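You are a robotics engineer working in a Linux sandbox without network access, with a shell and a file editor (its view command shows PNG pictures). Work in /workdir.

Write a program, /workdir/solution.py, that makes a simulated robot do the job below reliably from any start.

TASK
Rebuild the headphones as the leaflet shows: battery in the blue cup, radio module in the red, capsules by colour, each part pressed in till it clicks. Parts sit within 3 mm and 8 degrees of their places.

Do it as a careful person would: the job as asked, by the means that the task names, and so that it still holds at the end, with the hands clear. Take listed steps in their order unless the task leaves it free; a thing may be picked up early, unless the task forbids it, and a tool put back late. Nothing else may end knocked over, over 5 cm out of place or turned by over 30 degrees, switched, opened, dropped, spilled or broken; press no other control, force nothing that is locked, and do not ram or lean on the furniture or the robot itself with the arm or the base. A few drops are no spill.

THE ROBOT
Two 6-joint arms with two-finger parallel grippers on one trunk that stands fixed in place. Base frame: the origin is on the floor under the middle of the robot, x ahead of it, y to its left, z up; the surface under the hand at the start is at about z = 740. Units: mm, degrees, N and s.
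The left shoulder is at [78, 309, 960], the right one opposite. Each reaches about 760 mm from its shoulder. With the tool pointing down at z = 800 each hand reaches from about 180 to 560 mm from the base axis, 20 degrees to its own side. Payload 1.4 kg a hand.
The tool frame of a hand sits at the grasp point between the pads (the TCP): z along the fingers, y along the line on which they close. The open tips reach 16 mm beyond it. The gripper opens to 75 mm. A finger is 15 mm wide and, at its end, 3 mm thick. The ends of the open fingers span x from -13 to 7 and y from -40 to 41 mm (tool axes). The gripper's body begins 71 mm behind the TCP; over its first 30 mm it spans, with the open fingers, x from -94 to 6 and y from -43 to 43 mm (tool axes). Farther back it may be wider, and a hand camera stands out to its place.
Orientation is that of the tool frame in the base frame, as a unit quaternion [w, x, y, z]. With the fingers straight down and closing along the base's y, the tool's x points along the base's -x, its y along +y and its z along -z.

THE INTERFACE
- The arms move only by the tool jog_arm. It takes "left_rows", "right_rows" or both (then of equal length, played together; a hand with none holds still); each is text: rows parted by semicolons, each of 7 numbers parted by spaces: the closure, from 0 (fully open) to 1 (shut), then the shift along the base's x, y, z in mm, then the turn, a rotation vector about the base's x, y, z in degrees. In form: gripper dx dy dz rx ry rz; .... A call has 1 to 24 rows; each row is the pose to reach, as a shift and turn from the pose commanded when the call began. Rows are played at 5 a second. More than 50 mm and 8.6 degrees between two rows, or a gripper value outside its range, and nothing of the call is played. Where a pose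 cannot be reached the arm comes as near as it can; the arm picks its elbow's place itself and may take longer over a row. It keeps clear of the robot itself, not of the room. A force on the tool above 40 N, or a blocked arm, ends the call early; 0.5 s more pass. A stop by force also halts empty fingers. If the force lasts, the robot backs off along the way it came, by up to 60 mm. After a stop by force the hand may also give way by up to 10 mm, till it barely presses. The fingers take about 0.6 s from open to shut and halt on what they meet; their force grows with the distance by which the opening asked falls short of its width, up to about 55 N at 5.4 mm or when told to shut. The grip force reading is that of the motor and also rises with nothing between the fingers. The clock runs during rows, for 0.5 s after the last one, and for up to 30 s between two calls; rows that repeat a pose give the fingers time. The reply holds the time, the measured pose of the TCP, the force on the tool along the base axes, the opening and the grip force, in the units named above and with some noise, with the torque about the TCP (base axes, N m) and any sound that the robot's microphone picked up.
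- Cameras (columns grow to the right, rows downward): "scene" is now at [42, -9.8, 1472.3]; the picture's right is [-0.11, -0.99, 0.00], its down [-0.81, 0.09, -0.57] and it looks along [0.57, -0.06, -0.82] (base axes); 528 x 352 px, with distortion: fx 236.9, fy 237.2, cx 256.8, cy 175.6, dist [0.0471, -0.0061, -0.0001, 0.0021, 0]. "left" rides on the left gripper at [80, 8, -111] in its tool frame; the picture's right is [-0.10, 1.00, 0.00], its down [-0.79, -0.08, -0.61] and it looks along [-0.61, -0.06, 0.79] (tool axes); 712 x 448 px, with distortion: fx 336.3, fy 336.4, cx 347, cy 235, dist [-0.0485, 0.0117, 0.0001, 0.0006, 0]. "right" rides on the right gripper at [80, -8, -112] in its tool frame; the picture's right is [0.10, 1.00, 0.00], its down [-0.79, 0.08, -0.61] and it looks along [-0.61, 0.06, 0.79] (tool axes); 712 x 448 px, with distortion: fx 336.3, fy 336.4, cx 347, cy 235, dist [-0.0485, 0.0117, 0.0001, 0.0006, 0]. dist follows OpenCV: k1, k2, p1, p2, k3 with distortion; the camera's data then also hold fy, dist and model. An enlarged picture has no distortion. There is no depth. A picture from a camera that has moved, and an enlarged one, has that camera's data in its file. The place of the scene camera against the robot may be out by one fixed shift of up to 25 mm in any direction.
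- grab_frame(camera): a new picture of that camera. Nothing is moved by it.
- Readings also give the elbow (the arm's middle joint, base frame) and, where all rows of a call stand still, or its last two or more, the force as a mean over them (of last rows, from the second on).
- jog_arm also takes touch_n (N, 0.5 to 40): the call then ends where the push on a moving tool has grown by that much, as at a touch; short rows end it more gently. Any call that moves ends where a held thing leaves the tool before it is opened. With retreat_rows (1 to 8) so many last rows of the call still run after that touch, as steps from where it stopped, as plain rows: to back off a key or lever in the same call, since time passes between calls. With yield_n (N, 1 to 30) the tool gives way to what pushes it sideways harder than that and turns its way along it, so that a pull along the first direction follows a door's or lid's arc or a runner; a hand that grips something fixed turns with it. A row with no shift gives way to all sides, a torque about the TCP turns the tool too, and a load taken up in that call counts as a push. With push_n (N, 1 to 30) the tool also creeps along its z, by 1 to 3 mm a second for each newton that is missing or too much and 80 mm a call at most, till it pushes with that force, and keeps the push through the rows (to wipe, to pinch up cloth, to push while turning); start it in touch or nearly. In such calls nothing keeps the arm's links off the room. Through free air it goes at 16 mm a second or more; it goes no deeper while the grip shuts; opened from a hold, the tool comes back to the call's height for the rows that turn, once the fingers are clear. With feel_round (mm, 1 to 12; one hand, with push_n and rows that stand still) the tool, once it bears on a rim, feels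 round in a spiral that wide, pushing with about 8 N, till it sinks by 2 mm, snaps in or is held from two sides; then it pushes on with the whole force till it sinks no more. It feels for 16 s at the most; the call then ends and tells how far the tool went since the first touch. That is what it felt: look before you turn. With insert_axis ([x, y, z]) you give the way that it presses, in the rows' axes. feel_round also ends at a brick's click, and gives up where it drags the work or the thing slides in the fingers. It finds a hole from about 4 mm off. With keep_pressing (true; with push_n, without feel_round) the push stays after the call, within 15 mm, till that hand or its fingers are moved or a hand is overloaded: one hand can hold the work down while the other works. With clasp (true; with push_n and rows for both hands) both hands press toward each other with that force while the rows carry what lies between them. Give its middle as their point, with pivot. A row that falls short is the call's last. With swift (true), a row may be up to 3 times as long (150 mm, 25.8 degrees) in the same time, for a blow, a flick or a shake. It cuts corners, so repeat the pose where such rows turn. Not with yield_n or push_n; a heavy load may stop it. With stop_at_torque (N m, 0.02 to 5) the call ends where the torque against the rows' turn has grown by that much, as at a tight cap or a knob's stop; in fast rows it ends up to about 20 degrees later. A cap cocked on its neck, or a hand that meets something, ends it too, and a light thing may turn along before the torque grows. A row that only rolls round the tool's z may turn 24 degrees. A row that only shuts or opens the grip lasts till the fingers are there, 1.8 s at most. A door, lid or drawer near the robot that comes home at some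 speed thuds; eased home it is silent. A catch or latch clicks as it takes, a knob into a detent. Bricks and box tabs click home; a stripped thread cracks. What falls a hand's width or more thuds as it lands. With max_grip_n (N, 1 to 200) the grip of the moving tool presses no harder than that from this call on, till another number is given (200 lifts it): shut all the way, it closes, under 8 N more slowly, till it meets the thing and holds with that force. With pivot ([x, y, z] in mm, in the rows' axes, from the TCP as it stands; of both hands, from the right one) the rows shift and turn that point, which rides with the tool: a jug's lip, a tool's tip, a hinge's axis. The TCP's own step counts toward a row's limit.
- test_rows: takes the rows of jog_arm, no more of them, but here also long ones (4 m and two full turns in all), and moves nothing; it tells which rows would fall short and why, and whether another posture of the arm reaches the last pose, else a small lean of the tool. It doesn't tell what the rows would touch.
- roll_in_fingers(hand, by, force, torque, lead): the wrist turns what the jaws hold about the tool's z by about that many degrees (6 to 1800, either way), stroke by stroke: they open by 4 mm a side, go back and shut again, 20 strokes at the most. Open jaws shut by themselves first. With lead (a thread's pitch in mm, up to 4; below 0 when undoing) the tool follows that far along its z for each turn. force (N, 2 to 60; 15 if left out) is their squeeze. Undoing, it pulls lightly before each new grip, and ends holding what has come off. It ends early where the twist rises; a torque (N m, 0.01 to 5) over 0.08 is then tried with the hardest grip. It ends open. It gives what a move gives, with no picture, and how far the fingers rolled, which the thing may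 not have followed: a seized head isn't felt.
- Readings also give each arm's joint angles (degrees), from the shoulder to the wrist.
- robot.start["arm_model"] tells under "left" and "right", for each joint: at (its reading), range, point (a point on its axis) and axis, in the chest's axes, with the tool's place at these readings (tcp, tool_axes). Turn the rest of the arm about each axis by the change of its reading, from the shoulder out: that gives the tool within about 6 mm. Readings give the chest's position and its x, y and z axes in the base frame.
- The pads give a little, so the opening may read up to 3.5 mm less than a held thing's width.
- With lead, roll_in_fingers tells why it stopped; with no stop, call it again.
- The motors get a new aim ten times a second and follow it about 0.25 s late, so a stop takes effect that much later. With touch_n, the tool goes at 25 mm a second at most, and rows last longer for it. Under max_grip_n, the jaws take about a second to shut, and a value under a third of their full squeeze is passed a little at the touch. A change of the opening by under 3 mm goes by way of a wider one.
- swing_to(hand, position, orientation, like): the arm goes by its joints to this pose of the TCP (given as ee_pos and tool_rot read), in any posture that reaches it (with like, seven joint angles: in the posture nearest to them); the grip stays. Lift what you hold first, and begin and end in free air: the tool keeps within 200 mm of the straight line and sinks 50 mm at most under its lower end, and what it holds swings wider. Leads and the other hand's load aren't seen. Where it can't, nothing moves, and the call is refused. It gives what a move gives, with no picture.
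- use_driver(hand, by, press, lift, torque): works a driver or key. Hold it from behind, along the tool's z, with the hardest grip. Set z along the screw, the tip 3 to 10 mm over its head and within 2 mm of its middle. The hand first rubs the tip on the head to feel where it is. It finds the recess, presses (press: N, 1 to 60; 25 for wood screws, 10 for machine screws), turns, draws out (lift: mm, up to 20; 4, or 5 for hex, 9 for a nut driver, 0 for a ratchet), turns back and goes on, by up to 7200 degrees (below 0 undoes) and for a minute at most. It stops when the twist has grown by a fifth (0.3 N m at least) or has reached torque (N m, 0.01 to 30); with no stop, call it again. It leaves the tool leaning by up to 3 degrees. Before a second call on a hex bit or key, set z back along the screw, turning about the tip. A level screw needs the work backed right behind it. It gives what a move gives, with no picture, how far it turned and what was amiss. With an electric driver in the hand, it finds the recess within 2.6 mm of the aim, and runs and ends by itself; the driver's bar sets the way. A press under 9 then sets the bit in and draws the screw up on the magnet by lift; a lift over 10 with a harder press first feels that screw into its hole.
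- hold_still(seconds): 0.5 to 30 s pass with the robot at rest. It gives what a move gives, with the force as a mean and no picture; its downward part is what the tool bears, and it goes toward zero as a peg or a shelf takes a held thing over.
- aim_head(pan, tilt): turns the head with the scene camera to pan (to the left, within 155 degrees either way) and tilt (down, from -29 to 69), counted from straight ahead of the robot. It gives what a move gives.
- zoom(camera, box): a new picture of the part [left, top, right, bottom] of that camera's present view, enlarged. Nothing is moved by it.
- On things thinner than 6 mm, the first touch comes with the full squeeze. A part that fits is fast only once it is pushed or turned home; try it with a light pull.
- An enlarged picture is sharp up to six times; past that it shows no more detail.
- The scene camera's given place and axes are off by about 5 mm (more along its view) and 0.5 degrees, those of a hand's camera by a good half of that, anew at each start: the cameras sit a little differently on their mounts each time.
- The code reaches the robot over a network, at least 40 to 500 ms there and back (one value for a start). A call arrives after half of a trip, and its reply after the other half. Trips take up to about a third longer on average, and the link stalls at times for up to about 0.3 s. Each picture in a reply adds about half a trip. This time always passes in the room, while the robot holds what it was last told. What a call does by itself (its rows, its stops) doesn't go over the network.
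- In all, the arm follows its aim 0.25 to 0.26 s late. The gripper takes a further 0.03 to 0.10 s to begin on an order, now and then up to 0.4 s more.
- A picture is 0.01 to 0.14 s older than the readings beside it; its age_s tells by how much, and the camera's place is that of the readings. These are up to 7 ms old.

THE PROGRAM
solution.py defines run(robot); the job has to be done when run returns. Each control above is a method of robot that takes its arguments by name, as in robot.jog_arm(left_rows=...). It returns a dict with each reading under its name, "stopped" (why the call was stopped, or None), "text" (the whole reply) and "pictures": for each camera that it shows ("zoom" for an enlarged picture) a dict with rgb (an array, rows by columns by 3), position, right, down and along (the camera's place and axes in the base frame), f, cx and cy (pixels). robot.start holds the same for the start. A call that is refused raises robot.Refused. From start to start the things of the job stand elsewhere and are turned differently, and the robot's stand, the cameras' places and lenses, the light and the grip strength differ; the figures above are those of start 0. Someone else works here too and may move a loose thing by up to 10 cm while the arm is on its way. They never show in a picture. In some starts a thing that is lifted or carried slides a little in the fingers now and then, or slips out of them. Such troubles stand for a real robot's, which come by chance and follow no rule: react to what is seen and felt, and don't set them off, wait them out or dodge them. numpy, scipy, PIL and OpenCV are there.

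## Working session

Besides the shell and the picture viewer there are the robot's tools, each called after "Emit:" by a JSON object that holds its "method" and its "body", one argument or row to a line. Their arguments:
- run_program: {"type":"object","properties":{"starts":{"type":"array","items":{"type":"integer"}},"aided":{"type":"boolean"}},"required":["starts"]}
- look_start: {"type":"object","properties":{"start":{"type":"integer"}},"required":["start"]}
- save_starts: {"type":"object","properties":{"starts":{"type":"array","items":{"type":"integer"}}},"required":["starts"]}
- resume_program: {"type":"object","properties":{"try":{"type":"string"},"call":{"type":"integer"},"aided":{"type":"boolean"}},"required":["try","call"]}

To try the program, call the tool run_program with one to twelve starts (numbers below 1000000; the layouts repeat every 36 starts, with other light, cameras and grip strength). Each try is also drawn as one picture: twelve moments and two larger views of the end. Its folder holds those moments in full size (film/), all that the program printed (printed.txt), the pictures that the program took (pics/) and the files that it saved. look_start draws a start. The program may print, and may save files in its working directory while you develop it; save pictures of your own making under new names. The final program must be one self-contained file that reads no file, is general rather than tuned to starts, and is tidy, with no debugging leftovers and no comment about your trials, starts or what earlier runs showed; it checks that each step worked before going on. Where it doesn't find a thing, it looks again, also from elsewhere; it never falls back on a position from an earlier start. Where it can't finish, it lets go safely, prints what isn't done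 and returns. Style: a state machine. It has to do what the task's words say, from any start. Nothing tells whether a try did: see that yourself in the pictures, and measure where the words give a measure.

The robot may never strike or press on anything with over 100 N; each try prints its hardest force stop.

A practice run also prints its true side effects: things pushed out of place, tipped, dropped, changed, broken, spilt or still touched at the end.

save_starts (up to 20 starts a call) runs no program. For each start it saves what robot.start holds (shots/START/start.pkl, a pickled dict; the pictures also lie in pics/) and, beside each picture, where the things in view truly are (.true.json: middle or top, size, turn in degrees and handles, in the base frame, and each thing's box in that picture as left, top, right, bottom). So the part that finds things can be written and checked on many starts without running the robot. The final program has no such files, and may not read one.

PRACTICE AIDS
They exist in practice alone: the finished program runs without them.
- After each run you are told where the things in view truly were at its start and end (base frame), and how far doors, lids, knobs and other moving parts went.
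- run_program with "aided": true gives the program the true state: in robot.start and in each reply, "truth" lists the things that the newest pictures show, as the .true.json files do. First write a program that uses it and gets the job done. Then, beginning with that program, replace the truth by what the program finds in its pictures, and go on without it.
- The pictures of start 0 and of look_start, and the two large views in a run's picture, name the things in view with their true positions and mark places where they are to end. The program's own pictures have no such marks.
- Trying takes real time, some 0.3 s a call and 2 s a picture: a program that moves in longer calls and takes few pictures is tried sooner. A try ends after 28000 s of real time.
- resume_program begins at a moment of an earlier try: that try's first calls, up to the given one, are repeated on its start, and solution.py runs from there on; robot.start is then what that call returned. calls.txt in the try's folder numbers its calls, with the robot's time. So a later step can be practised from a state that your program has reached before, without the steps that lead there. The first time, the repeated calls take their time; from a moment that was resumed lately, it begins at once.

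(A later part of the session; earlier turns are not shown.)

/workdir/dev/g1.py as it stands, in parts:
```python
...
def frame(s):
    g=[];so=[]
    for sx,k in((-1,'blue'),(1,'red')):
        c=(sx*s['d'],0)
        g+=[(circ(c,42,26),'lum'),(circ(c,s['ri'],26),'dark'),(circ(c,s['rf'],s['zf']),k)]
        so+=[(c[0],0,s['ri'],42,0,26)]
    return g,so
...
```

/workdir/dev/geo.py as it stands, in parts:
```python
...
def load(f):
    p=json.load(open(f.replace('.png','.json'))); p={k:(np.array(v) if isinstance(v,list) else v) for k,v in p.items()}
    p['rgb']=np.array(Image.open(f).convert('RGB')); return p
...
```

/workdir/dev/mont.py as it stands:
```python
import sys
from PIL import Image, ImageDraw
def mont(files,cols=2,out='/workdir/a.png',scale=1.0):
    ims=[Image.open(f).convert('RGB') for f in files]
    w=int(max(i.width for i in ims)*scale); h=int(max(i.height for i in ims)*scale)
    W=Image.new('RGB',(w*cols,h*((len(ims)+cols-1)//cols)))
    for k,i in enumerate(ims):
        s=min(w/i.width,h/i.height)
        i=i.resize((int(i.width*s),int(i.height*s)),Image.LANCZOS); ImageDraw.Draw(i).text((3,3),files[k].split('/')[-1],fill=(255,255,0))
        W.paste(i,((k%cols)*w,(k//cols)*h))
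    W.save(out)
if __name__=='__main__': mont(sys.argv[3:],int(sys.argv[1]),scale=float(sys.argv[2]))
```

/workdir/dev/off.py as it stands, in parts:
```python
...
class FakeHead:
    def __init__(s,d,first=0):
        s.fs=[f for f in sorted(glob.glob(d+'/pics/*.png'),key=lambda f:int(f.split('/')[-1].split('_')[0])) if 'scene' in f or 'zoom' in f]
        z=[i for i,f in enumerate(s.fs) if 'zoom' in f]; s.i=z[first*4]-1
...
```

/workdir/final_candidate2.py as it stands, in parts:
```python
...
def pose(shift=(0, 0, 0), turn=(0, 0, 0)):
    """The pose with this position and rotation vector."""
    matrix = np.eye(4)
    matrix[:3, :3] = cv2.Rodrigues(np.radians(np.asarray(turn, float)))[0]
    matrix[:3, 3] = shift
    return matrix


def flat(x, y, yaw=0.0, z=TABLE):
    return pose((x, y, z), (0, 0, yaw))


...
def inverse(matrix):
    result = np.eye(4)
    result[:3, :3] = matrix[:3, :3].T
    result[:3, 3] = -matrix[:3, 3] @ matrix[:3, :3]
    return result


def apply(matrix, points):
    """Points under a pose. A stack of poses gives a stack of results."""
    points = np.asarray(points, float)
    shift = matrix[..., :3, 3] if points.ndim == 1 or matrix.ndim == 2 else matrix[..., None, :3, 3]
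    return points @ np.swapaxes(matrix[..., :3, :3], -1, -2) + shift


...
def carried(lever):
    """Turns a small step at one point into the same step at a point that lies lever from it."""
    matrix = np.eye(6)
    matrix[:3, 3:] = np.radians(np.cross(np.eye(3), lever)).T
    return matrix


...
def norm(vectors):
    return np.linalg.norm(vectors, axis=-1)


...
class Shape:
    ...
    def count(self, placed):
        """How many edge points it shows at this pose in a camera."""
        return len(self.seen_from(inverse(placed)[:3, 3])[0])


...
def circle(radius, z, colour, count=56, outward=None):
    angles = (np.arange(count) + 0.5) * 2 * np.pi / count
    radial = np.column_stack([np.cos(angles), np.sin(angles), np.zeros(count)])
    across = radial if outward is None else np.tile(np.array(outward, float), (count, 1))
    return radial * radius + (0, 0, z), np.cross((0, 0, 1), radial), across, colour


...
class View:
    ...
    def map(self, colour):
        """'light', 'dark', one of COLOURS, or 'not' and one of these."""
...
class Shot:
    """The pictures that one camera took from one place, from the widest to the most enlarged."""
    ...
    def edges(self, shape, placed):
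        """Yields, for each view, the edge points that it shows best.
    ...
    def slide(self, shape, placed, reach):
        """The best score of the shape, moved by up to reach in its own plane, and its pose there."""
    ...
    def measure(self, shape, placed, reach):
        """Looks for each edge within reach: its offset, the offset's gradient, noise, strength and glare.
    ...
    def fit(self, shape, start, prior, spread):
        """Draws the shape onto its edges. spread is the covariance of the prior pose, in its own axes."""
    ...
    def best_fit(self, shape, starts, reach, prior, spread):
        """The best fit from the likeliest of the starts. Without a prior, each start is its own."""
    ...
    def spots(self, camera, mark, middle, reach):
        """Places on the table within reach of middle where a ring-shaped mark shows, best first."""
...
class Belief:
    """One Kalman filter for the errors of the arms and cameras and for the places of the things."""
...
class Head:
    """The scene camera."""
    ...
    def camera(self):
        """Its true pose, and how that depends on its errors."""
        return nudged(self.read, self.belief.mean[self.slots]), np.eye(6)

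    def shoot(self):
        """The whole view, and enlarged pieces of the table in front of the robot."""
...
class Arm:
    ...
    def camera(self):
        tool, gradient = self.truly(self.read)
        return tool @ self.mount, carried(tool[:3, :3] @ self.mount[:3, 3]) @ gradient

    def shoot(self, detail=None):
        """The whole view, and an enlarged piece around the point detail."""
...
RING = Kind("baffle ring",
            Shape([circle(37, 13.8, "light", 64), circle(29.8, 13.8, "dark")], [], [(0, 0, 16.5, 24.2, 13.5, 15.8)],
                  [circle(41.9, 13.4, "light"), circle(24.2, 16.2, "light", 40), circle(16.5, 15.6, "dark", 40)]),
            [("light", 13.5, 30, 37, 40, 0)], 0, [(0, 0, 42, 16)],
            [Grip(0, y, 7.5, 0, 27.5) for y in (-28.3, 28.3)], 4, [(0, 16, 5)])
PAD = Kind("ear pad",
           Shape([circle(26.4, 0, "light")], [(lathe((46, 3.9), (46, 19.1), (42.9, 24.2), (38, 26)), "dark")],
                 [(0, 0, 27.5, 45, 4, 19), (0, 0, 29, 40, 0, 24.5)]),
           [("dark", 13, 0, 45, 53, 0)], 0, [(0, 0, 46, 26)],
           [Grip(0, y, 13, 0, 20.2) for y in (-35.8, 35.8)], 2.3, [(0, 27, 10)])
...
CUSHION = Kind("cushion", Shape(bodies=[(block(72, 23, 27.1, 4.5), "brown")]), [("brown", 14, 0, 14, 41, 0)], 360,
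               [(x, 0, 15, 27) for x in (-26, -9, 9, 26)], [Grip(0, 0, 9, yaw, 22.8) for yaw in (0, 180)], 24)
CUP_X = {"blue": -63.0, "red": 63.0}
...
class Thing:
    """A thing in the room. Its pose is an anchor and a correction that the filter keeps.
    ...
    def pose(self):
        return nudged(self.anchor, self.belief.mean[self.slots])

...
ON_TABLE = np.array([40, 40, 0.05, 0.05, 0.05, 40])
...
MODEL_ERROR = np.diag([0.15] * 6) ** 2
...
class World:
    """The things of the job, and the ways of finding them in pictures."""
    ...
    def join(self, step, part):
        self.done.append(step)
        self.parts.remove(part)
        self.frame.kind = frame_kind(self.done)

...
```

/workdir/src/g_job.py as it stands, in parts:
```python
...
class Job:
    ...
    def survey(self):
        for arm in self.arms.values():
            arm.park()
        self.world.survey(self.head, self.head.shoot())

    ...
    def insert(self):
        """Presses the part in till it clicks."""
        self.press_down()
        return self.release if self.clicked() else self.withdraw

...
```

```bash
cd /workdir; cat dev/sv.py; echo ------; cat dev/load.py; echo -----; cat dev/lib.py | head -60; echo; cat runs/037_start63/pics/006_zoom.json; python3 dev/mont.py 2 1 runs/037_start63/pics/00[6-9]_zoom.png
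```

```text
import sys; sys.path.insert(0,'/workdir/dev')
from load import *
import pickle,glob,re
KEY={'frame':'frame','battery':'battery','radio module':'radio','baffle ring':'baffle','blue capsule':'blue speaker','red capsule':'red speaker','ear pad':'ear pad','cushion':'cushion'}
def origin(t):
    c=t['centre']; T=flat(c[0],c[1],t['yaw']); return T@pose((0,-56,0)) if 'frame' in t['name'] else T
if __name__=='__main__':
  for d in sorted(glob.glob(f'/workdir/runs/{sys.argv[1]}_*')):
    T=pickle.load(open(d+'/truth.pkl','rb')); txt=open(d+'/log.txt').read(); F=eval(txt[txt.index('FOUND')+5:])
    from lay import layout
    T=layout(int(d.split('start')[1])); e=[]
    for n,xy,y in F:
        t=min([t for t in T if KEY[n] in t['name']],key=lambda t:norm(origin(t)[:2,3]-xy)); e.append((n,xy-origin(t)[:2,3],wrapped(y-t['yaw'],360 if n=='frame' else 180) if n in('frame','battery','radio module','cushion') else 0))
    m=np.median([x[1] for x in e],0)
    print(d[-7:],len(F),m.round(),' '.join('%s %.0f/%.0f'%(n[:3],norm(x-m),y) for n,x,y in e),'cpu %.1f'%sum(map(float,re.findall(r'cpu ([\d.]+)',txt))))
------
import glob as _g
exec(compile(''.join(open(_f).read() for _f in sorted(_g.glob('/workdir/src/[a-z]_*.py'))),'/workdir/dev/_all.py','exec'))
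np.set_printoptions(precision=2,suppress=True,linewidth=200)
-----
import pickle, time, os, sys, numpy as np
from scipy.spatial.transform import Rotation as Ro
np.set_printoptions(precision=2,suppress=True,linewidth=180)
def quatR(q): return Ro.from_quat([q[1],q[2],q[3],q[0]]).as_matrix()
def Rquat(R):
    q=Ro.from_matrix(R).as_quat(); return [float(q[3]),float(q[0]),float(q[1]),float(q[2])]
def rv(v): return Ro.from_rotvec(np.radians(v)).as_matrix()
def vr(R): return np.degrees(Ro.from_matrix(R).as_rotvec())
DOWN=np.diag([-1.,1,-1])
def toolR(yaw,pitch=0): return rv([0,0,yaw])@rv([0,-pitch,0])@DOWN
class Bot:
    def __init__(s,robot):
        s.r=robot; s.log=[]; s.last=robot.start; s.g={'left':0,'right':0}; s.v=True
    def call(s,name,**k):
        r=getattr(s.r,name)(**k); s.log.append((name,k,r,s.last if 'clock' not in r else None))
        if 'clock' in r: s.last=r
        return r
    def pose(s,h): return np.array(s.last[h+'_ee_pos']),quatR(s.last[h+'_tool_rot'])
    def show(s,h,tag=''):
        r=s.last; p,R=s.pose(h)
        extra=[l for l in r['text'].split('\n') if not l.startswith(('left','right','clock','chest','head'))]
        print(len(s.log),tag,r['clock'],p,vr(R@DOWN.T),'F',r[h+'_wrist_force'],'T',r[h+'_ft_torque'],'o',r[h+'_opening'],r[h+'_grip_force'],r[h+'_joint angles'],r['stopped'] or '',extra or '')
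    def rows(s,h,rows,**k):
        t=';'.join(' '.join('%.3f'%x for x in r) for r in rows); s.g[h]=rows[-1][0]
        r=s.call('jog_arm',**{h+'_rows':t},**k)
        if s.v: s.show(h,str(np.array(rows[-1])))
        return r
    def rel(s,h,d=(0,0,0),w=(0,0,0),g=None,n=None,hold=0,step=30,**k):
        d=np.array(d,float); w=np.array(w,float); g=s.g[h] if g is None else g
        n=n or int(max(1,np.ceil(np.linalg.norm(d)/step),np.ceil(np.linalg.norm(w)/8)))
        return s.rows(h,[[g,*(d*min(1,(i+1)/n)),*(w*min(1,(i+1)/n))] for i in range(n+hold)],**k)
    def goto(s,h,p,R,**k):
        p0,R0=s.pose(h); return s.rel(h,np.array(p)-p0,vr(R@R0.T),**k)
    def pic(s,cam,box=None):
        r=s.call('zoom',camera=cam,box=[float(b) for b in box]) if box is not None else s.call('grab_frame',camera=cam)
        pass
        return list(r['pictures'].values())[0]
    def save(s): pickle.dump(s.log,open('log.pkl','wb'))
import cv2
def K(p): return np.array([[p['f'],0,p['cx']],[0,p.get('fy',p['f']),p['cy']],[0,0,1.]])
def camR(p):
    R=np.array([p['right'],p['down'],p['along']]).T; u,_,v=np.linalg.svd(R); return u@v
def proj(p,X):
    Xc=(np.atleast_2d(X)-p['position'])@camR(p)
    return cv2.projectPoints(Xc.astype(float),np.zeros(3),np.zeros(3),K(p),np.array(p.get('dist',[0]*5),float))[0][:,0]
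def handcam(b,h):
    p0=b.r.start['pictures'][h]; t0=np.array(b.r.start[h+'_ee_pos']); R0=quatR(b.r.start[h+'_tool_rot'])
    t,R=b.pose(h); D=R@R0.T; p=dict(p0)
    p['position']=t+D@(p0['position']-t0)
    for k in('right','down','along'): p[k]=D@p0[k]
    return p
def zoomat(b,h,X,half):
    p=handcam(b,h) if h!='scene' else b.r.start['pictures']['scene']; u=proj(p,X)[0]; H,W=p['rgb'].shape[:2]
    s=half*p['f']/((np.array(X)-p['position'])@p['along']); w=s*W/H
    u=[np.clip(u[0],w,W-w),np.clip(u[1],s,H-s)]
    return b.pic(h,[round(u[0]-w),round(u[1]-s),round(u[0]+w),round(u[1]+s)])
def truth(b,name,i=0):
    return [t for t in b.r.start['truth'] if name in t['name']][i]
SH={'left':np.array([60.,300,960]),'right':np.array([60.,-300,960])}
def ik(h,p,R):

{"position": [39.4, 0.1, 1469.0], "right": [0.0014, -1.0, 0.0], "down": [-0.8394, -0.0012, -0.5435], "along": [0.5435, 0.0008, -0.8394], "f": 926.4, "cx": 504.7, "cy": 257.7, "age_s": 0.049}
```

View /workdir/a.png

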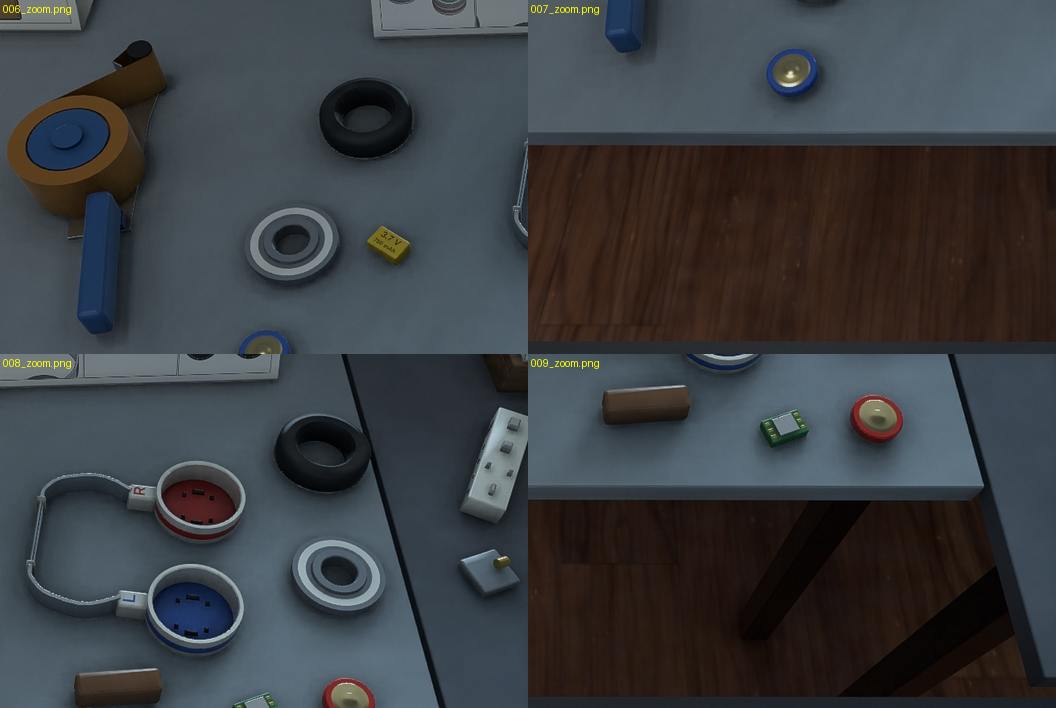

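```bash
cd /workdir; cat > dev/rs.py <<'EOF'
"""replays the first survey of a run on its saved pictures"""
import sys,json,glob,os; sys.path.insert(0,'/workdir/dev')
from load import *
def pic(f):
    p=json.load(open(f[:-4]+'.json')); p['rgb']=cv2.imread(f)[...,::-1].copy(); return p
def surveys(d):
    fs=sorted(glob.glob(d+'/pics/*.png'),key=lambda f:int(os.path.basename(f).split('_')[0]))
    return [fs[i:i+5] for i,f in enumerate(fs[:-4]) if f.endswith('scene.png') and all(g.endswith('zoom.png') for g in fs[i+1:i+5])]
class FakeLink:
    def __init__(s,fs): s.fs=list(fs)
    def picture(s,c): return pic(s.fs.pop(0))
    def enlarged(s,*a): return pic(s.fs.pop(0))
def replay(fs):
    b=Belief(); h=Head(FakeLink(fs),b); w=World(b); shot=h.shoot(); w.survey(h,shot); return w,h,shot
if __name__=='__main__':
    w,h,shot=replay(surveys('/workdir/runs/037_start63')[0])
    for t in [w.frame]+w.parts: print(t.kind.name,t.found,t.pose[:3,3])
    cam=h.camera()[0]
    sp=shot.spots(cam,PAD.marks[0][:-1],w.frame.pose[:2,3],430); print(len(sp)); print(sp[:25])
    spread=np.diag(ON_TABLE**2+[200,200,200,.4,.4,0])
    for s in list(sp[:14])+[(689,-291)]:
        sc,T=shot.slide(PAD.shape,inverse(cam)@flat(*s),16.5); f=shot.best_fit(PAD.shape,[inverse(cam)@flat(*s)],16.5,None,spread)
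        print(s,'%.2f'%sc,'%.2f'%f.share,f.count,PAD.shape.count(f.pose),(cam@f.pose)[:3,3])
EOF
time python3 dev/rs.py
```

```text
frame True [ 557.26 -165.99  740.  ]
battery True [509.53 104.45 740.  ]
radio module True [ 397.6  -201.21  740.  ]
baffle ring True [ 536.99 -294.51  740.  ]
baffle ring True [509.72 192.15 740.  ]
blue capsule True [395.66 200.57 740.  ]
red capsule True [ 404.16 -278.19  740.  ]
ear pad True [659.91 137.19 740.  ]
ear pad False [500.   0. 740.]
cushion True [415.79 -84.97 740.  ]
66
[[ 655.26  136.01]
 [ 861.26 -175.99]
 [ 877.26 -121.99]
 [ 681.26 -305.99]
 [ 855.26 -227.99]
 [ 867.26  -17.99]
 [ 871.26   92.01]
 [ 485.26 -155.99]
 [ 609.26 -171.99]
 [ 511.26 -283.99]
 [ 403.26  -79.99]
 [ 645.26 -181.99]
 [ 227.26 -313.99]
 [ 295.26 -211.99]
 [ 847.26   84.01]
 [ 795.26 -519.99]
 [ 403.26 -279.99]
 [ 619.26  -55.99]
 [ 487.26  182.01]
 [ 851.26 -281.99]
 [ 507.26 -479.99]
 [ 295.26 -319.99]
 [ 639.26 -285.99]
 [ 587.26 -557.99]
 [ 295.26  104.01]]
[655.26 136.01] 0.68 0.78 74 96 [663.28 137.96 736.33]
[ 861.26 -175.99] 0.39 0.23 21 92 [ 852.03 -164.92  736.91]
[ 877.26 -121.99] 0.42 0.14 13 92 [ 861.22 -119.21  738.67]
[ 681.26 -305.99] 0.47 0.47 44 94 [ 674.78 -301.66  746.79]
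[ 855.26 -227.99] 0.28 0.28 26 92 [ 851.46 -228.06  739.96]
[867.26 -17.99] 0.38 0.33 30 93 [852.16 -13.2  738.07]
[871.26  92.01] 0.49 0.37 34 92 [862.73  90.91 744.08]
[ 485.26 -155.99] 0.35 0.22 22 98 [ 493.77 -158.22  732.89]
[ 609.26 -171.99] 0.38 0.43 41 96 [ 623.12 -176.52  731.93]
[ 511.26 -283.99] 0.21 0.20 19 96 [ 520.5  -287.15  735.13]
[403.26 -79.99] 0.10 0.11 11 99 [414.43 -78.84 739.43]
[ 645.26 -181.99] 0.33 0.24 23 96 [ 631.52 -178.55  734.63]
[ 227.26 -313.99] 0.14 0.07 7 100 [ 219.28 -312.98  736.68]
[ 295.26 -211.99] 0.12 0.08 8 100 [ 292.19 -207.54  745.07]
(689, -291) 0.47 0.40 38 94 [ 682.51 -304.32  738.87]
real	0m6.245s
user	0m6.096s
sys	0m0.231s
```

```bash
cd /workdir; cat > /tmp/t1.py <<'EOF'
import sys; sys.path.insert(0,'/workdir/dev')
from rs import *
w,h,shot=replay(surveys('/workdir/runs/037_start63')[0]); cam=h.camera()[0]
spread=np.diag(ON_TABLE**2+[200,200,200,.4,.4,0])
ims=[]
def show(T,S=5):
    for view,P,px,n,c,s in shot.edges(PAD.shape,T):
        m=px.mean(0).astype(int); x0,y0=max(m[0]-64,0),max(m[1]-56,0)
        im=cv2.resize(np.clip(view.rgb[y0:y0+112,x0:x0+128]*1.3,0,255).astype(np.uint8)[...,::-1],None,fx=S,fy=S,interpolation=cv2.INTER_CUBIC)
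        off,g,noise,st,gl=shot.measure(PAD.shape,T,0.6)
        good=(abs(off)<0.2+2*noise)&(st>0.25)
        for u,k,s_ in zip(px,good,st): cv2.circle(im,tuple(np.round((u-(x0,y0)+.5)*S).astype(int)),2,(0,255,0) if k else (0,0,255) if s_>0.25 else (255,0,0),-1)
        print(np.round(off,1),noise[0]); ims.append(im); break
for s in [(655.26,136.01),(681.26,-305.99)]:
    sc,T=shot.slide(PAD.shape,inverse(cam)@flat(*s),16.5); f=shot.best_fit(PAD.shape,[inverse(cam)@flat(*s)],16.5,None,spread); show(f.pose)
cv2.imwrite('/workdir/a.png',np.hstack(ims))
EOF
python3 /tmp/t1.py
```

```text
[ 0.1  0.1  0.  -0.1 -0.1  0.3  0.2 -0.5 -0.9 -2.   0.5  2.  -0.2  0.1  0.1  0.1  0.4  0.2  0.2  0.2  0.3  0.3  0.3  0.1 -0.3 -0.2 -0.2 -0.1  0.   0.2  0.1 -0.1 -0.3 -0.3 -0.6 -0.7 -0.6 -0.9 -0.5
 -0.7 -1.  -1.4 -1.2 -1.1 -2.  -2.  -2.  -0.7  0.  -2.  -2.  -2.   1.5 -2.   1.1  2.   2.  -0.  -0.7 -0.5 -0.7 -1.1 -1.2 -1.1  0.9 -0.4  0.1 -0.2 -0.1 -0.2 -0.1 -0.6 -0.3  0.2 -0.3  0.6 -0.4  0.
 -0.3 -0.6 -0.2 -0.4 -0.2 -0.1  0.2 -0.2 -0.  -0.3 -0.5 -0.4 -0.5 -0.3 -0.1  0.1  0.2  0.1] 0.27478085206265573
[-0.1 -0.   0.1  2.   2.  -1.8  1.5 -1.6  1.9  1.1  2.   2.   2.   2.   2.   2.   2.   2.   2.   2.  -0.3 -0.1 -0.2 -0.   0.3  0.2  0.3  1.3  2.  -2.  -2.  -1.5 -1.  -0.7 -0.5 -0.3 -0.1  0.   0.2
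  0.3  0.3  0.3  0.3  0.1  0.2 -0.  -0.1 -0.2  0.5  0.8 -1.4 -1.5  1.8 -1.8  0.7  2.   2.  -2.  -2.  -1.6 -1.7 -2.  -2.  -2.  -2.   1.3 -2.   0.2 -0.5  1.3  0.4  0.1  0.1  0.  -0.1  0.1  1.2  1.3
 -0.2 -0.1  0.3  0.1 -0.9  0.9  1.6  0.8  1.2  1.4 -2.  -2.  -2.  -2.  -2.  -0.9] 0.273718637460375
```

View /workdir/a.png

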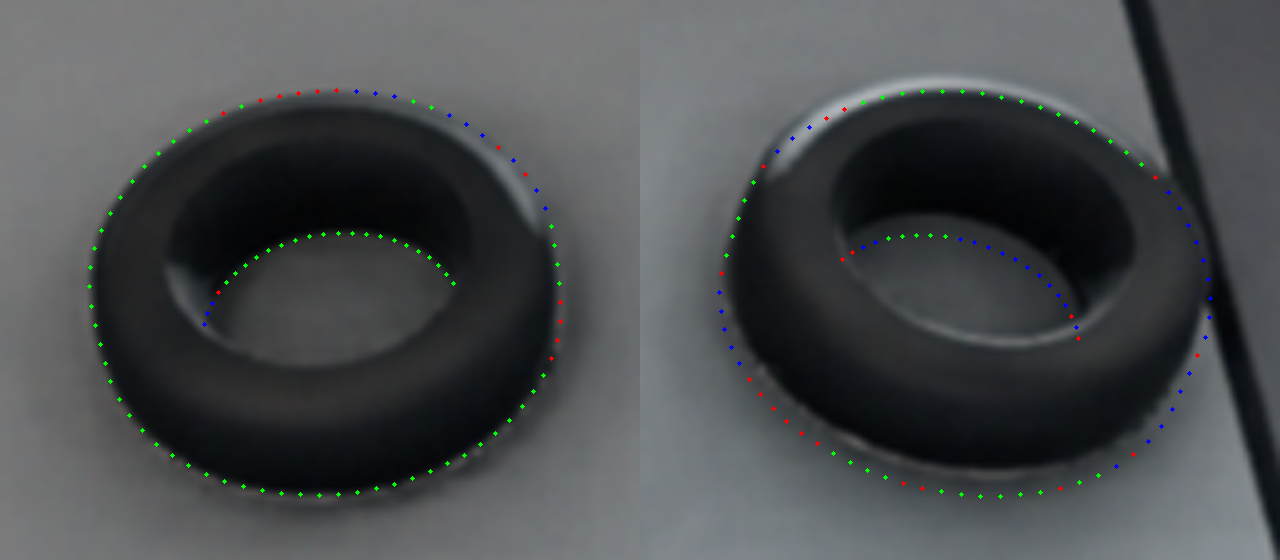

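```bash
cd /workdir; nproc; cat dev/lay.py | head -30; cat > dev/rs2.py <<'EOF'
"""replays the first survey of every run; prints shares"""
import sys; sys.path.insert(0,'/workdir/dev')
from rs import *
from multiprocessing import Pool
import time
def one(d):
    S=surveys(d)
    if not S: return None
    rec=[]; bf=Shot.best_fit; se=World.search
    def best_fit(self,*a):
        self.last=bf(self,*a); return self.last
    def search(self,eye,shot,thing,*a):
        shot.last=None; ok=se(self,eye,shot,thing,*a); f=shot.last
        rec.append((thing.kind.name,ok,f.count/thing.kind.shape.count(f.pose) if f else 0,thing.pose[:2,3].round().tolist())); return ok
    Shot.best_fit,World.search=best_fit,search
    t=time.process_time()
    try:
        w,h,shot=replay(S[0]); t=time.process_time()-t
        false=[]
        for kind in dict.fromkeys(p.kind for p in w.parts):
            ghost=Thing(kind,w.belief); n=len(rec); w.search(h,shot,ghost,w.frame.pose[:2,3],430,2.0); false.append((kind.name,rec.pop()[2]))
    finally: Shot.best_fit,World.search=bf,se
    return os.path.basename(d),rec,false,t
if __name__=='__main__':
    cv2.setNumThreads(1)
    ds={}
    for d in sorted(glob.glob('/workdir/runs/*_start*')):
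        S=surveys(d)
        if S and int(os.path.basename(S[0][0]).split('_')[0])<12: ds[d.split('start')[1]]=d
    with Pool(int(os.cpu_count())) as P: R=[r for r in P.map(one,list(ds.values())) if r]
    import pickle; pickle.dump(R,open('/workdir/dev/rs2_%s.pkl'%sys.argv[1],'wb'))
    print(len(R),'surveys; cpu mean %.1f max %.1f'%(np.mean([r[3] for r in R]),max(r[3] for r in R)))
    for k in dict.fromkeys(x[0] for x in R[0][1]):
        v=sorted((x[2],r[0][4:]) for r in R for x in r[1] if x[0]==k); f=sorted(((x[1],r[0][4:]) for r in R for x in r[2] if x[0]==k),reverse=True)
        print('%-13s med %.2f'%(k,v[len(v)//2][0]),'low',' '.join('%.2f/%s'%(a,b[5:]) for a,b in v[:7]),'| false',' '.join('%.2f/%s'%(a,b[5:]) for a,b in f[:5]))
EOF
time OMP_NUM_THREADS=1 OPENBLAS_NUM_THREADS=1 python3 dev/rs2.py old
```

```text
2
import sys; sys.path.insert(0,'/workdir/dev')
from load import *
import json,glob
def layout(s):
    seen={}
    for f in glob.glob(f'/workdir/shots/{s}/**/*.true.json',recursive=True):
        d=json.load(open(f)); d=d['things'] if isinstance(d,dict) and 'things' in d else d
        for t in d:
            c=t.get('centre') or t.get('middle') or t.get('top')
            seen[(t['name'],round(c[0]),round(c[1]))]=t
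    return list(seen.values())
def ok(h,T):
    for dz in(0,45):
        P=Posture(h,nudged(T,np.array([0,0,dz,0,0,0.])))
        if not(P.span<508 and P.angles[2]<160 and P.angles[3]<85 and abs(P.angles[5])<112): return False
    return True
def minp(h,xy,z,yaws,wall=0):
    for p in range(0,50,5):
        for y in yaws:
            for s in((1,-1) if wall else(0,)):
                T=tool_pose((*xy,z),y,p)@pose((0,s*wall,-12))
                if ok(h,T): return p
    return 99
if __name__=='__main__':
  for s in range(24):
    L=layout(s); F=[t for t in L if 'frame' in t['name']][0]; W=flat(*F['centre'][:2],F['yaw'])@pose((0,-56,0)); fy=F['yaw']
    row='%2d F(%d,%d,%d) '%(s,*W[:2,3],fy); allr=range(-180,180,20)
    for name,seat,z,wall in(('battery',(-63,0),10,0),('radio',(63,0),10,0),('ring',None,30,30),('blue speaker',(-63,0),42,0),('red speaker',(63,0),42,0),('ear pad',None,52,37),('cushion',(0,150),15,0)):
        for t in sorted([t for t in L if name in t['name']],key=lambda t:-t['centre'][1]):
            c=t['centre']; o=[]
80 surveys; cpu mean 5.2 max 6.0
frame         med 0.89 low 0.84/65 0.84/63 0.84/39 0.85/89 0.85/74 0.86/35 0.86/48 | false 
battery       med 0.88 low 0.60/113 0.60/40 0.61/4 0.61/50 0.61/76 0.61/94 0.69/43 | false 0.57/62 0.49/26 0.40/52 0.40/28 0.39/88
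radio module  med 0.83 low 0.62/111 0.67/35 0.71/46 0.71/83 0.72/13 0.72/47 0.72/54 | false 0.58/69 0.54/30 0.04/66 0.04/60 0.03/90
baffle ring   med 1.00 low 0.98/40 0.98/69 0.99/74 0.99/83 0.99/65 0.99/38 0.99/47 | false 0.26/83 0.23/71 0.23/32 0.22/78 0.21/34
blue capsule  med 0.96 low 0.78/4 0.79/33 0.79/76 0.85/2 0.87/40 0.88/62 0.89/95 | false 0.36/56 0.28/64 0.26/69 0.26/53 0.25/94
red capsule   med 0.95 low 0.80/113 0.83/76 0.85/62 0.86/77 0.88/28 0.88/40 0.89/41 | false 0.41/49 0.35/39 0.32/90 0.32/84 0.32/8
ear pad       med 0.94 low 0.40/63 0.73/51 0.74/47 0.76/63 0.77/82 0.78/57 0.79/83 | false 0.98/33 0.44/49 0.43/63 0.42/75 0.42/39
cushion       med 0.97 low 0.49/64 0.67/57 0.79/85 0.81/38 0.81/39 0.82/32 0.85/41 | false 0.69/67 0.68/85 0.68/75 0.68/54 0.68/49
real	5m59.531s
user	10m7.787s
sys	0m15.450s
```

```bash
cd /workdir; cat > dev/rs3.py <<'EOF'
import sys; sys.path.insert(0,'/workdir/dev')
from rs import *
import pickle
def dirof(n): return [d for d in sorted(glob.glob('/workdir/runs/*_start%d'%n)) if surveys(d) and int(os.path.basename(surveys(d)[0][0]).split('_')[0])<12][-1]
def tile(shot,shape,f,text,S=3):
    T=f.pose
    for view,P,px,n,c,s in sorted(shot.edges(shape,T),key=lambda e:-len(e[1])):
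        m=px.mean(0).astype(int); pad=cv2.copyMakeBorder(view.rgb,80,80,80,80,cv2.BORDER_CONSTANT); x0,y0=m[0]-53,m[1]-45
        im=cv2.resize(np.clip(pad[y0+80:y0+170,x0+80:x0+186]*1.2,0,255).astype(np.uint8)[...,::-1],None,fx=S,fy=S,interpolation=cv2.INTER_CUBIC)
        off,g,noise,st,gl=Shot([view]).measure(shape,T,0.6); px=next(Shot([view]).edges(shape,T))[2]
        good=(abs(off)<0.2+2*noise)&(st>0.25)
        for u,k,s_ in zip(px,good,st): cv2.circle(im,tuple(np.round((u-(x0,y0)+.5)*S).astype(int)),1,(0,255,0) if k else (0,0,255) if s_>0.25 else (255,0,0),-1)
        cv2.putText(im,text+' %.2f'%(f.count/shape.count(T)),(3,14),0,0.5,(0,255,255)); return im
if __name__=='__main__':
    cv2.setNumThreads(1); ims=[]
    for a in sys.argv[1:]:
        n,name=a.split(':'); false=name[0]=='!'; name=name.lstrip('!')
        bf=Shot.best_fit; se=World.search; rec=[]
        def best_fit(self,*a): self.last=bf(self,*a); return self.last
        def search(self,eye,shot,thing,*a):
            ok=se(self,eye,shot,thing,*a); rec.append((thing.kind,shot.last)); return ok
        Shot.best_fit,World.search=best_fit,search
        w,h,shot=replay(surveys(dirof(int(n)))[0]); kind=[p.kind for p in w.parts if name in p.kind.name][0]
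        if false: w.search(h,shot,Thing(kind,w.belief),w.frame.pose[:2,3],430,2.0); f=rec[-1][1]
        else: f=min((f for k,f in rec if k is kind),key=lambda f:f.share)
        print(a,(h.camera()[0]@f.pose)[:3,3],[p.pose[:2,3] for p in w.parts if p.kind is kind]); ims.append(tile(shot,kind.shape,f,a)); Shot.best_fit,World.search=bf,se
    while len(ims)%4: ims.append(ims[0]*0)
    cv2.imwrite('/workdir/a.png',np.vstack([np.hstack(ims[i:i+4]) for i in range(0,len(ims),4)]))
EOF
OMP_NUM_THREADS=1 python3 dev/rs3.py 113:battery 40:battery 50:battery 62:\!battery 111:radio 69:\!radio 33:\!pad 51:pad 64:cushion 57:cushion 67:\!cushion 85:\!cushion
```

```text
113:battery [231.57 180.35 739.91] [array([231.54, 180.32])]
40:battery [275.16 -23.27 739.85] [array([275.1 , -23.26])]
50:battery [279.07  91.32 739.95] [array([279.04,  91.31])]
62:!battery [568.2  388.29 740.  ] [array([287.33,  42.57])]
111:radio [ 529.07 -148.08  739.64] [array([ 528.81, -148.  ])]
69:!radio [334.11  18.7  740.  ] [array([324.06,  16.1 ])]
33:!pad [583.83 303.3  739.96] [array([583.82, 303.3 ]), array([ 557.25, -111.84])]
51:pad [ 593.16 -318.48  740.02] [array([536.82, 156.94]), array([ 593.18, -318.49])]
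64:cushion [473.97 494.69 740.  ] [array([500.,   0.])]
57:cushion [ 340.06 -190.22  740.01] [array([ 340.07, -190.23])]
67:!cushion [324.43  89.44 740.  ] [array([317.23,  84.49])]
85:!cushion [890.11  71.43 740.  ] [array([451.2 ,   2.71])]
```

View /workdir/a.png

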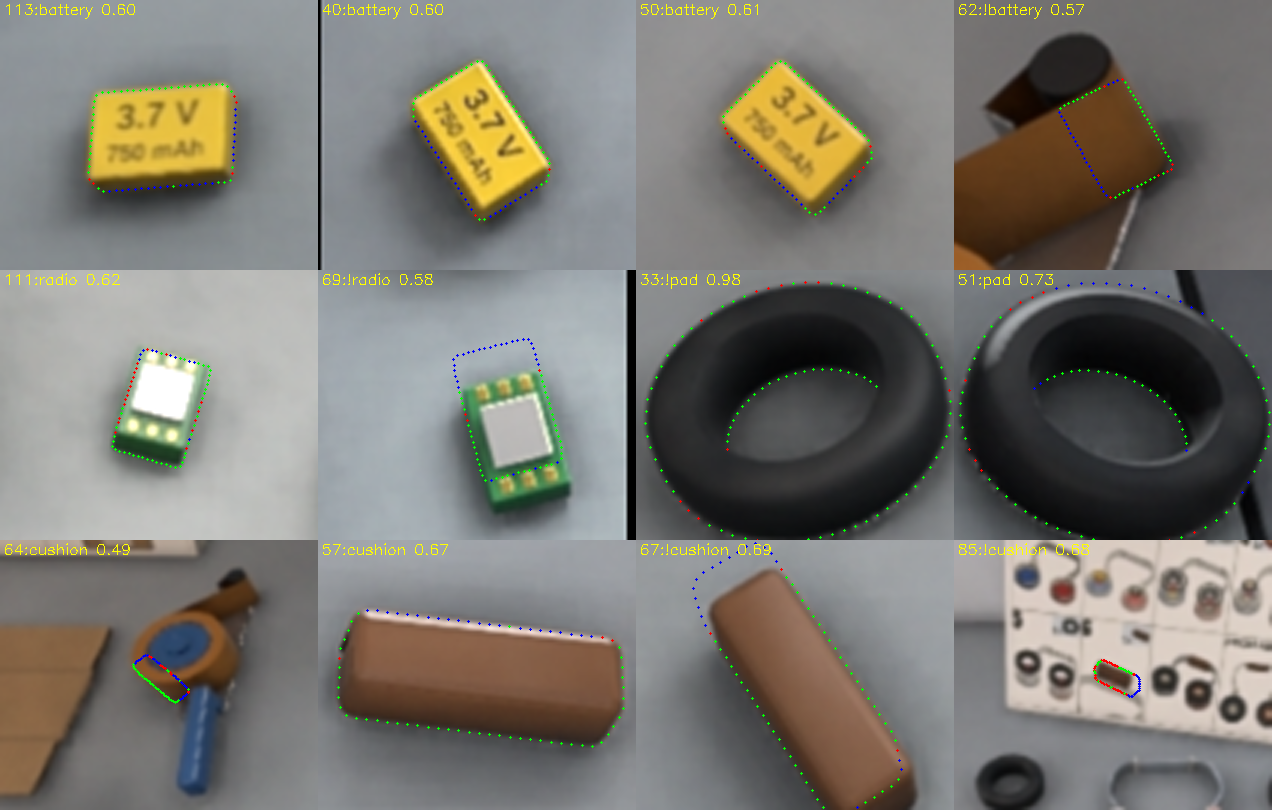

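```bash
cd /workdir; cat > /tmp/t2.py <<'EOF'
import sys; sys.path.insert(0,'/workdir/dev')
from rs3 import *
fs=surveys(dirof(64))[0]
w,h,shot=replay(fs); cam=h.camera()[0]
for t in [w.frame]+w.parts: print(t.kind.name,t.found,t.pose[:3,3])
sp=shot.spots(cam,CUSHION.marks[0][:-1],w.frame.pose[:2,3],430); print(len(sp)); print(sp[:25])
print(fs)
os.system('python3 dev/mont.py 2 1 '+' '.join(fs[1:]))
EOF
OMP_NUM_THREADS=1 python3 /tmp/t2.py
```

```text
frame True [533.16  63.4  740.  ]
battery True [362.97  79.29 740.  ]
radio module True [294.47 -91.47 740.  ]
baffle ring True [ 447.25 -187.58  740.  ]
baffle ring True [436.76 181.69 740.  ]
blue capsule True [335.4  213.71 740.  ]
red capsule True [ 340.27 -196.68  740.  ]
ear pad True [579.32 223.62 740.  ]
ear pad True [ 578.05 -167.06  740.  ]
cushion False [500.   0. 740.]
132
[[ 359.16   77.4 ]
 [ 329.16 -192.6 ]
 [ 463.16   61.4 ]
 [ 323.16  -12.6 ]
 [ 491.16  421.4 ]
 [ 613.16  429.4 ]
 [ 481.16   63.4 ]
 [ 469.16  477.4 ]
 [ 337.16  215.4 ]
 [ 795.16   79.4 ]
 [ 579.16  475.4 ]
 [ 593.16  463.4 ]
 [ 207.16  331.4 ]
 [ 199.16 -140.6 ]
 [ 207.16  269.4 ]
 [ 217.16  181.4 ]
 [ 207.16  241.4 ]
 [ 213.16  123.4 ]
 [ 207.16  -68.6 ]
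 [ 215.16   33.4 ]
 [ 205.16  -52.6 ]
 [ 209.16   61.4 ]
 [ 209.16   89.4 ]
 [ 739.16 -158.6 ]
 [ 221.16 -210.6 ]]
['/workdir/runs/037_start64/pics/005_scene.png', '/workdir/runs/037_start64/pics/006_zoom.png', '/workdir/runs/037_start64/pics/007_zoom.png', '/workdir/runs/037_start64/pics/008_zoom.png', '/workdir/runs/037_start64/pics/009_zoom.png']
```

View /workdir/a.png

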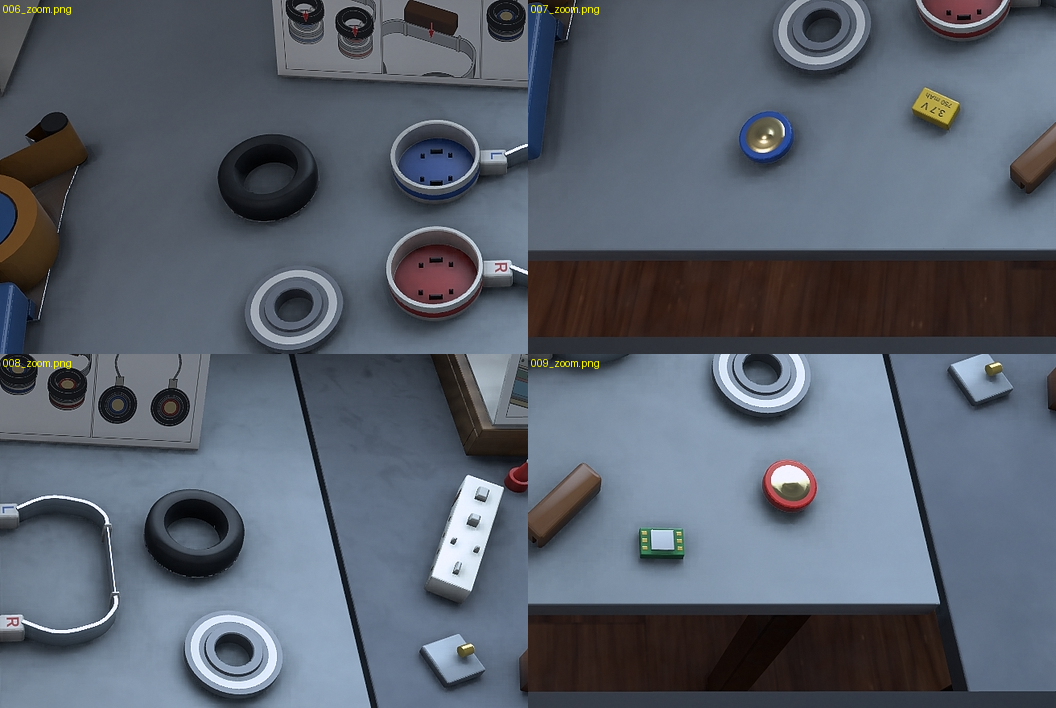

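```bash
cd /workdir; cat > dev/rs4.py <<'EOF'
"""per-candidate statistics in the first survey of every run"""
import sys; sys.path.insert(0,'/workdir/dev')
from rs import *
from multiprocessing import Pool
import time,pickle
AROUND=[pose(turn=(0,0,w))@pose((r,0,0))@pose(turn=(0,0,-w)) for r in (3,6) for w in range(0,360,45)]
EXTRA={'63':('ear pad',(684,-305)),'64':('cushion',(323,-13))}
def one(d):
    w,h,shot=replay(surveys(d)[0]); n=d.split('start')[1]; camera,gradient=h.camera(); out=[]
    true=[(p.kind.name,p.pose[:2,3]) for p in w.parts if p.found]+([EXTRA[n]] if n in EXTRA else [])
    cups=[apply(w.frame.pose,(x,0,0))[:2] for x in CUP_X.values()]
    for kind in dict.fromkeys(p.kind for p in w.parts):
        if kind is RING: continue
        drift=w.belief.spread(h.slots,carried(np.array([500,0,740])-camera[:3,3])@gradient); spread=np.diag(np.diag(drift)+ON_TABLE**2)+4*MODEL_ERROR
        yaws=np.arange(-kind.period/2,kind.period/2,12) if kind.period else [0]
        others=cups+[np.array(x) for k,x in true if k!=kind.name]
        spots=[s for s in shot.spots(camera,kind.marks[0][:-1],w.frame.pose[:2,3],430) if all(norm(s-o)>25 for o in others)][:10]
        for i,s in enumerate(spots):
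            starts=[inverse(camera)@flat(*s,y) for y in yaws]
            sc,st=max((shot.slide(kind.shape,x,16.5) for x in starts),key=lambda f:f[0])
            f=shot.best_fit(kind.shape,[st],3,None,spread); a=f.count/kind.shape.count(f.pose); g=f
            if 0.3<a<0.8: g=max([f]+[shot.fit(kind.shape,f.pose@t,f.pose@t,spread) for t in AROUND],key=lambda f:f.score)
            xy=(camera@g.pose)[:2,3]; dist=min(norm(xy-x) for k,x in true if k==kind.name)
            out.append(dict(n=n,kind=kind.name,i=i,slide=sc,a=a,b=g.count/kind.shape.count(g.pose),con=shot.slide(kind.shape,g.pose,0)[0],xy=xy,dist=dist))
    return out
if __name__=='__main__':
    cv2.setNumThreads(1); ds={}
    for d in sorted(glob.glob('/workdir/runs/*_start*')):
        S=surveys(d)
        if S and int(os.path.basename(S[0][0]).split('_')[0])<12: ds[d.split('start')[1]]=d
    with Pool(2) as P: R=sum(P.map(one,list(ds.values()),1),[])
    pickle.dump(R,open('/workdir/dev/rs4.pkl','wb'))
EOF
OMP_NUM_THREADS=1 OPENBLAS_NUM_THREADS=1 nohup python3 dev/rs4.py > /tmp/rs4.log 2>&1 &
sleep 560; cat /tmp/rs4.log; ls -la dev/rs4.pkl
```

```text
-rw-r--r-- 1 agent agent 836005 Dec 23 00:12 dev/rs4.pkl
```

```bash
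cd /workdir; cat > /tmp/t3.py <<'EOF'
import pickle,numpy as np,collections
R=pickle.load(open('/workdir/dev/rs4.pkl','rb'))
for kind in dict.fromkeys(r['kind'] for r in R):
    Q=[r for r in R if r['kind']==kind]
    best={}
    for r in Q:
        if r['dist']<8:
            k=(r['n'],tuple((r['xy']/60).round())) if kind=='ear pad' else r['n']
            if k not in best or r['b']>best[k]['b']: best[k]=r
    T=list(best.values()); F=[r for r in Q if r['dist']>45]
    print('==',kind,len(T),len(F),'true rank max',max(r['i'] for r in T))
    for key in ('slide','a','b','con','sum'):
        g=(lambda r:r['b']+r['con']) if key=='sum' else (lambda r:r[key])
        t=sorted(T,key=g)[:5]; f=sorted(F,key=g,reverse=True)[:5]
        print('  %-5s'%key,'true',' '.join('%.2f/%s'%(g(r),r['n']) for r in t),'| false',' '.join('%.2f/%s(%d,%d)'%(g(r),r['n'],*r['xy']) for r in f))
    rk=[]
    for r in T: rk.append(sum(q['slide']>r['slide'] and q['dist']>45 for q in Q if q['n']==r['n']))
    print('  false spots ahead by slide',collections.Counter(rk))
EOF
python3 /tmp/t3.py
```

```text
== battery 80 720 true rank max 0
  slide true 0.72/35 0.72/54 0.73/65 0.73/50 0.74/86 | false 0.32/52(644,549) 0.32/28(487,489) 0.31/52(536,541) 0.30/28(595,514) 0.29/62(568,388)
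  a     true 0.60/40 0.60/113 0.61/76 0.61/50 0.61/94 | false 0.57/62(568,388) 0.57/66(858,14) 0.46/28(634,436) 0.44/52(682,502) 0.44/88(667,485)
  b     true 0.60/40 0.61/76 0.61/113 0.62/4 0.62/50 | false 0.58/66(858,14) 0.57/62(568,388) 0.49/26(574,371) 0.49/28(595,514) 0.47/88(520,482)
  con   true 0.73/54 0.74/35 0.75/65 0.75/42 0.75/78 | false 0.31/28(487,489) 0.29/62(568,388) 0.28/26(574,371) 0.28/66(546,534) 0.27/52(536,541)
  sum   true 1.37/40 1.38/76 1.38/113 1.39/50 1.40/94 | false 0.86/62(568,388) 0.76/26(574,371) 0.73/66(858,14) 0.71/28(634,436) 0.71/28(487,489)
  false spots ahead by slide Counter({np.int64(0): 80})
== radio module 80 700 true rank max 4
  slide true 0.34/30 0.38/64 0.42/113 0.44/35 0.45/93 | false 0.06/78(950,72) 0.04/2(134,-444) 0.04/82(847,143) 0.04/2(109,-404) 0.04/42(875,-317)
  a     true 0.40/113 0.53/30 0.57/111 0.58/64 0.64/71 | false 0.04/60(651,234) 0.04/60(652,242) 0.04/66(814,-191) 0.03/58(615,-300) 0.03/90(703,133)
  b     true 0.60/111 0.69/35 0.71/46 0.71/47 0.71/54 | false 0.04/60(651,234) 0.04/60(652,242) 0.04/66(814,-191) 0.03/58(615,-300) 0.03/90(703,133)
  con   true -0.04/71 0.34/111 0.40/35 0.45/93 0.45/65 | false 0.06/78(950,72) 0.04/2(134,-444) 0.04/42(875,-317) 0.04/82(847,143) 0.04/2(81,-346)
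  sum   true 0.69/71 0.94/111 1.09/35 1.20/93 1.22/65 | false 0.07/60(651,234) 0.06/60(652,242) 0.06/66(814,-191) 0.06/78(950,72) 0.06/66(836,-191)
  false spots ahead by slide Counter({np.int64(0): 80})
== blue capsule 80 624 true rank max 0
  slide true 0.68/33 0.81/49 0.81/69 0.82/54 0.82/88 | false 0.18/69(781,58) 0.18/64(783,-1) 0.17/56(805,-26) 0.16/56(809,27) 0.14/37(790,-187)
  a     true 0.78/4 0.79/76 0.79/33 0.84/2 0.86/62 | false 0.36/56(805,-26) 0.28/64(783,-1) 0.26/53(769,55) 0.26/56(795,188) 0.26/69(781,58)
  b     true 0.78/4 0.79/76 0.80/33 0.84/2 0.86/62 | false 0.36/56(805,-26) 0.28/64(783,-1) 0.26/53(769,55) 0.26/56(795,188) 0.26/69(781,58)
  con   true 0.68/33 0.82/69 0.82/49 0.83/54 0.83/79 | false 0.17/56(805,-26) 0.13/69(781,58) 0.12/64(783,-1) 0.12/37(790,-187) 0.12/56(795,188)
  sum   true 1.49/33 1.62/4 1.63/76 1.67/2 1.69/62 | false 0.52/56(805,-26) 0.40/64(783,-1) 0.39/69(781,58) 0.38/56(795,188) 0.35/53(769,55)
  false spots ahead by slide Counter({np.int64(0): 80})
== red capsule 80 691 true rank max 0
  slide true 0.83/65 0.83/28 0.84/91 0.84/35 0.84/80 | false 0.22/29(810,29) 0.22/27(583,-152) 0.22/68(844,-1) 0.21/24(837,-8) 0.20/83(792,-260)
  a     true 0.80/76 0.81/113 0.85/62 0.87/77 0.88/40 | false 0.41/49(824,-151) 0.36/75(891,238) 0.35/39(867,184) 0.33/39(867,184) 0.32/8(810,210)
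  b     true 0.80/76 0.81/113 0.85/62 0.87/77 0.88/40 | false 0.44/49(824,-151) 0.36/75(891,238) 0.35/39(867,184) 0.35/39(867,184) 0.34/84(950,-36)
  con   true 0.84/65 0.84/28 0.84/91 0.84/80 0.84/35 | false 0.22/27(583,-152) 0.19/83(792,-260) 0.18/37(777,-235) 0.18/63(597,-160) 0.18/25(805,-32)
  sum   true 1.65/76 1.66/113 1.69/62 1.71/77 1.72/40 | false 0.48/84(950,-36) 0.47/39(867,184) 0.47/39(867,184) 0.44/49(824,-151) 0.44/25(805,-32)
  false spots ahead by slide Counter({np.int64(0): 80})
== ear pad 160 637 true rank max 3
  slide true 0.47/63 0.53/47 0.57/31 0.57/38 0.59/51 | false 0.57/75(881,208) 0.56/49(893,-36) 0.56/39(872,210) 0.54/68(884,238) 0.54/111(880,219)
  a     true 0.43/63 0.73/51 0.74/47 0.77/39 0.77/63 | false 0.45/75(881,209) 0.44/49(918,187) 0.43/90(873,127) 0.42/39(872,210) 0.42/75(881,208)
  b     true 0.65/63 0.76/51 0.77/82 0.78/47 0.78/63 | false 0.47/13(925,181) 0.47/90(874,128) 0.46/49(918,187) 0.46/80(830,243) 0.45/13(925,180)
  con   true 0.38/63 0.49/47 0.53/51 0.54/38 0.54/31 | false 0.54/75(881,208) 0.54/75(881,209) 0.53/32(892,232) 0.53/39(872,210) 0.53/111(880,219)
  sum   true 1.03/63 1.27/47 1.29/51 1.33/38 1.34/82 | false 0.99/13(925,181) 0.99/75(881,209) 0.99/75(881,208) 0.98/49(918,187) 0.97/13(925,180)
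  false spots ahead by slide Counter({np.int64(0): 159, np.int64(1): 1})
== cushion 80 682 true rank max 5
  slide true 0.44/27 0.46/68 0.47/65 0.48/56 0.48/92 | false 0.64/52(529,558) 0.63/30(557,544) 0.62/64(474,494) 0.62/66(562,537) 0.58/28(487,506)
  a     true 0.65/57 0.76/85 0.81/39 0.81/32 0.82/38 | false 0.68/49(898,76) 0.68/54(879,31) 0.67/91(857,70) 0.65/32(883,117) 0.64/75(892,94)
  b     true 0.67/57 0.79/85 0.81/39 0.81/32 0.82/38 | false 0.71/85(889,71) 0.68/49(898,76) 0.68/39(887,98) 0.68/54(879,31) 0.67/90(879,14)
  con   true 0.63/25 0.63/38 0.65/63 0.66/53 0.67/110 | false 0.60/30(557,544) 0.56/88(514,544) 0.56/62(547,405) 0.56/52(529,558) 0.54/28(487,506)
  sum   true 1.38/57 1.45/38 1.47/25 1.48/32 1.50/85 | false 1.18/62(547,405) 1.11/85(889,71) 1.08/52(529,558) 1.07/32(883,117) 1.06/88(514,544)
  false spots ahead by slide Counter({np.int64(0): 77, np.int64(1): 3})
```

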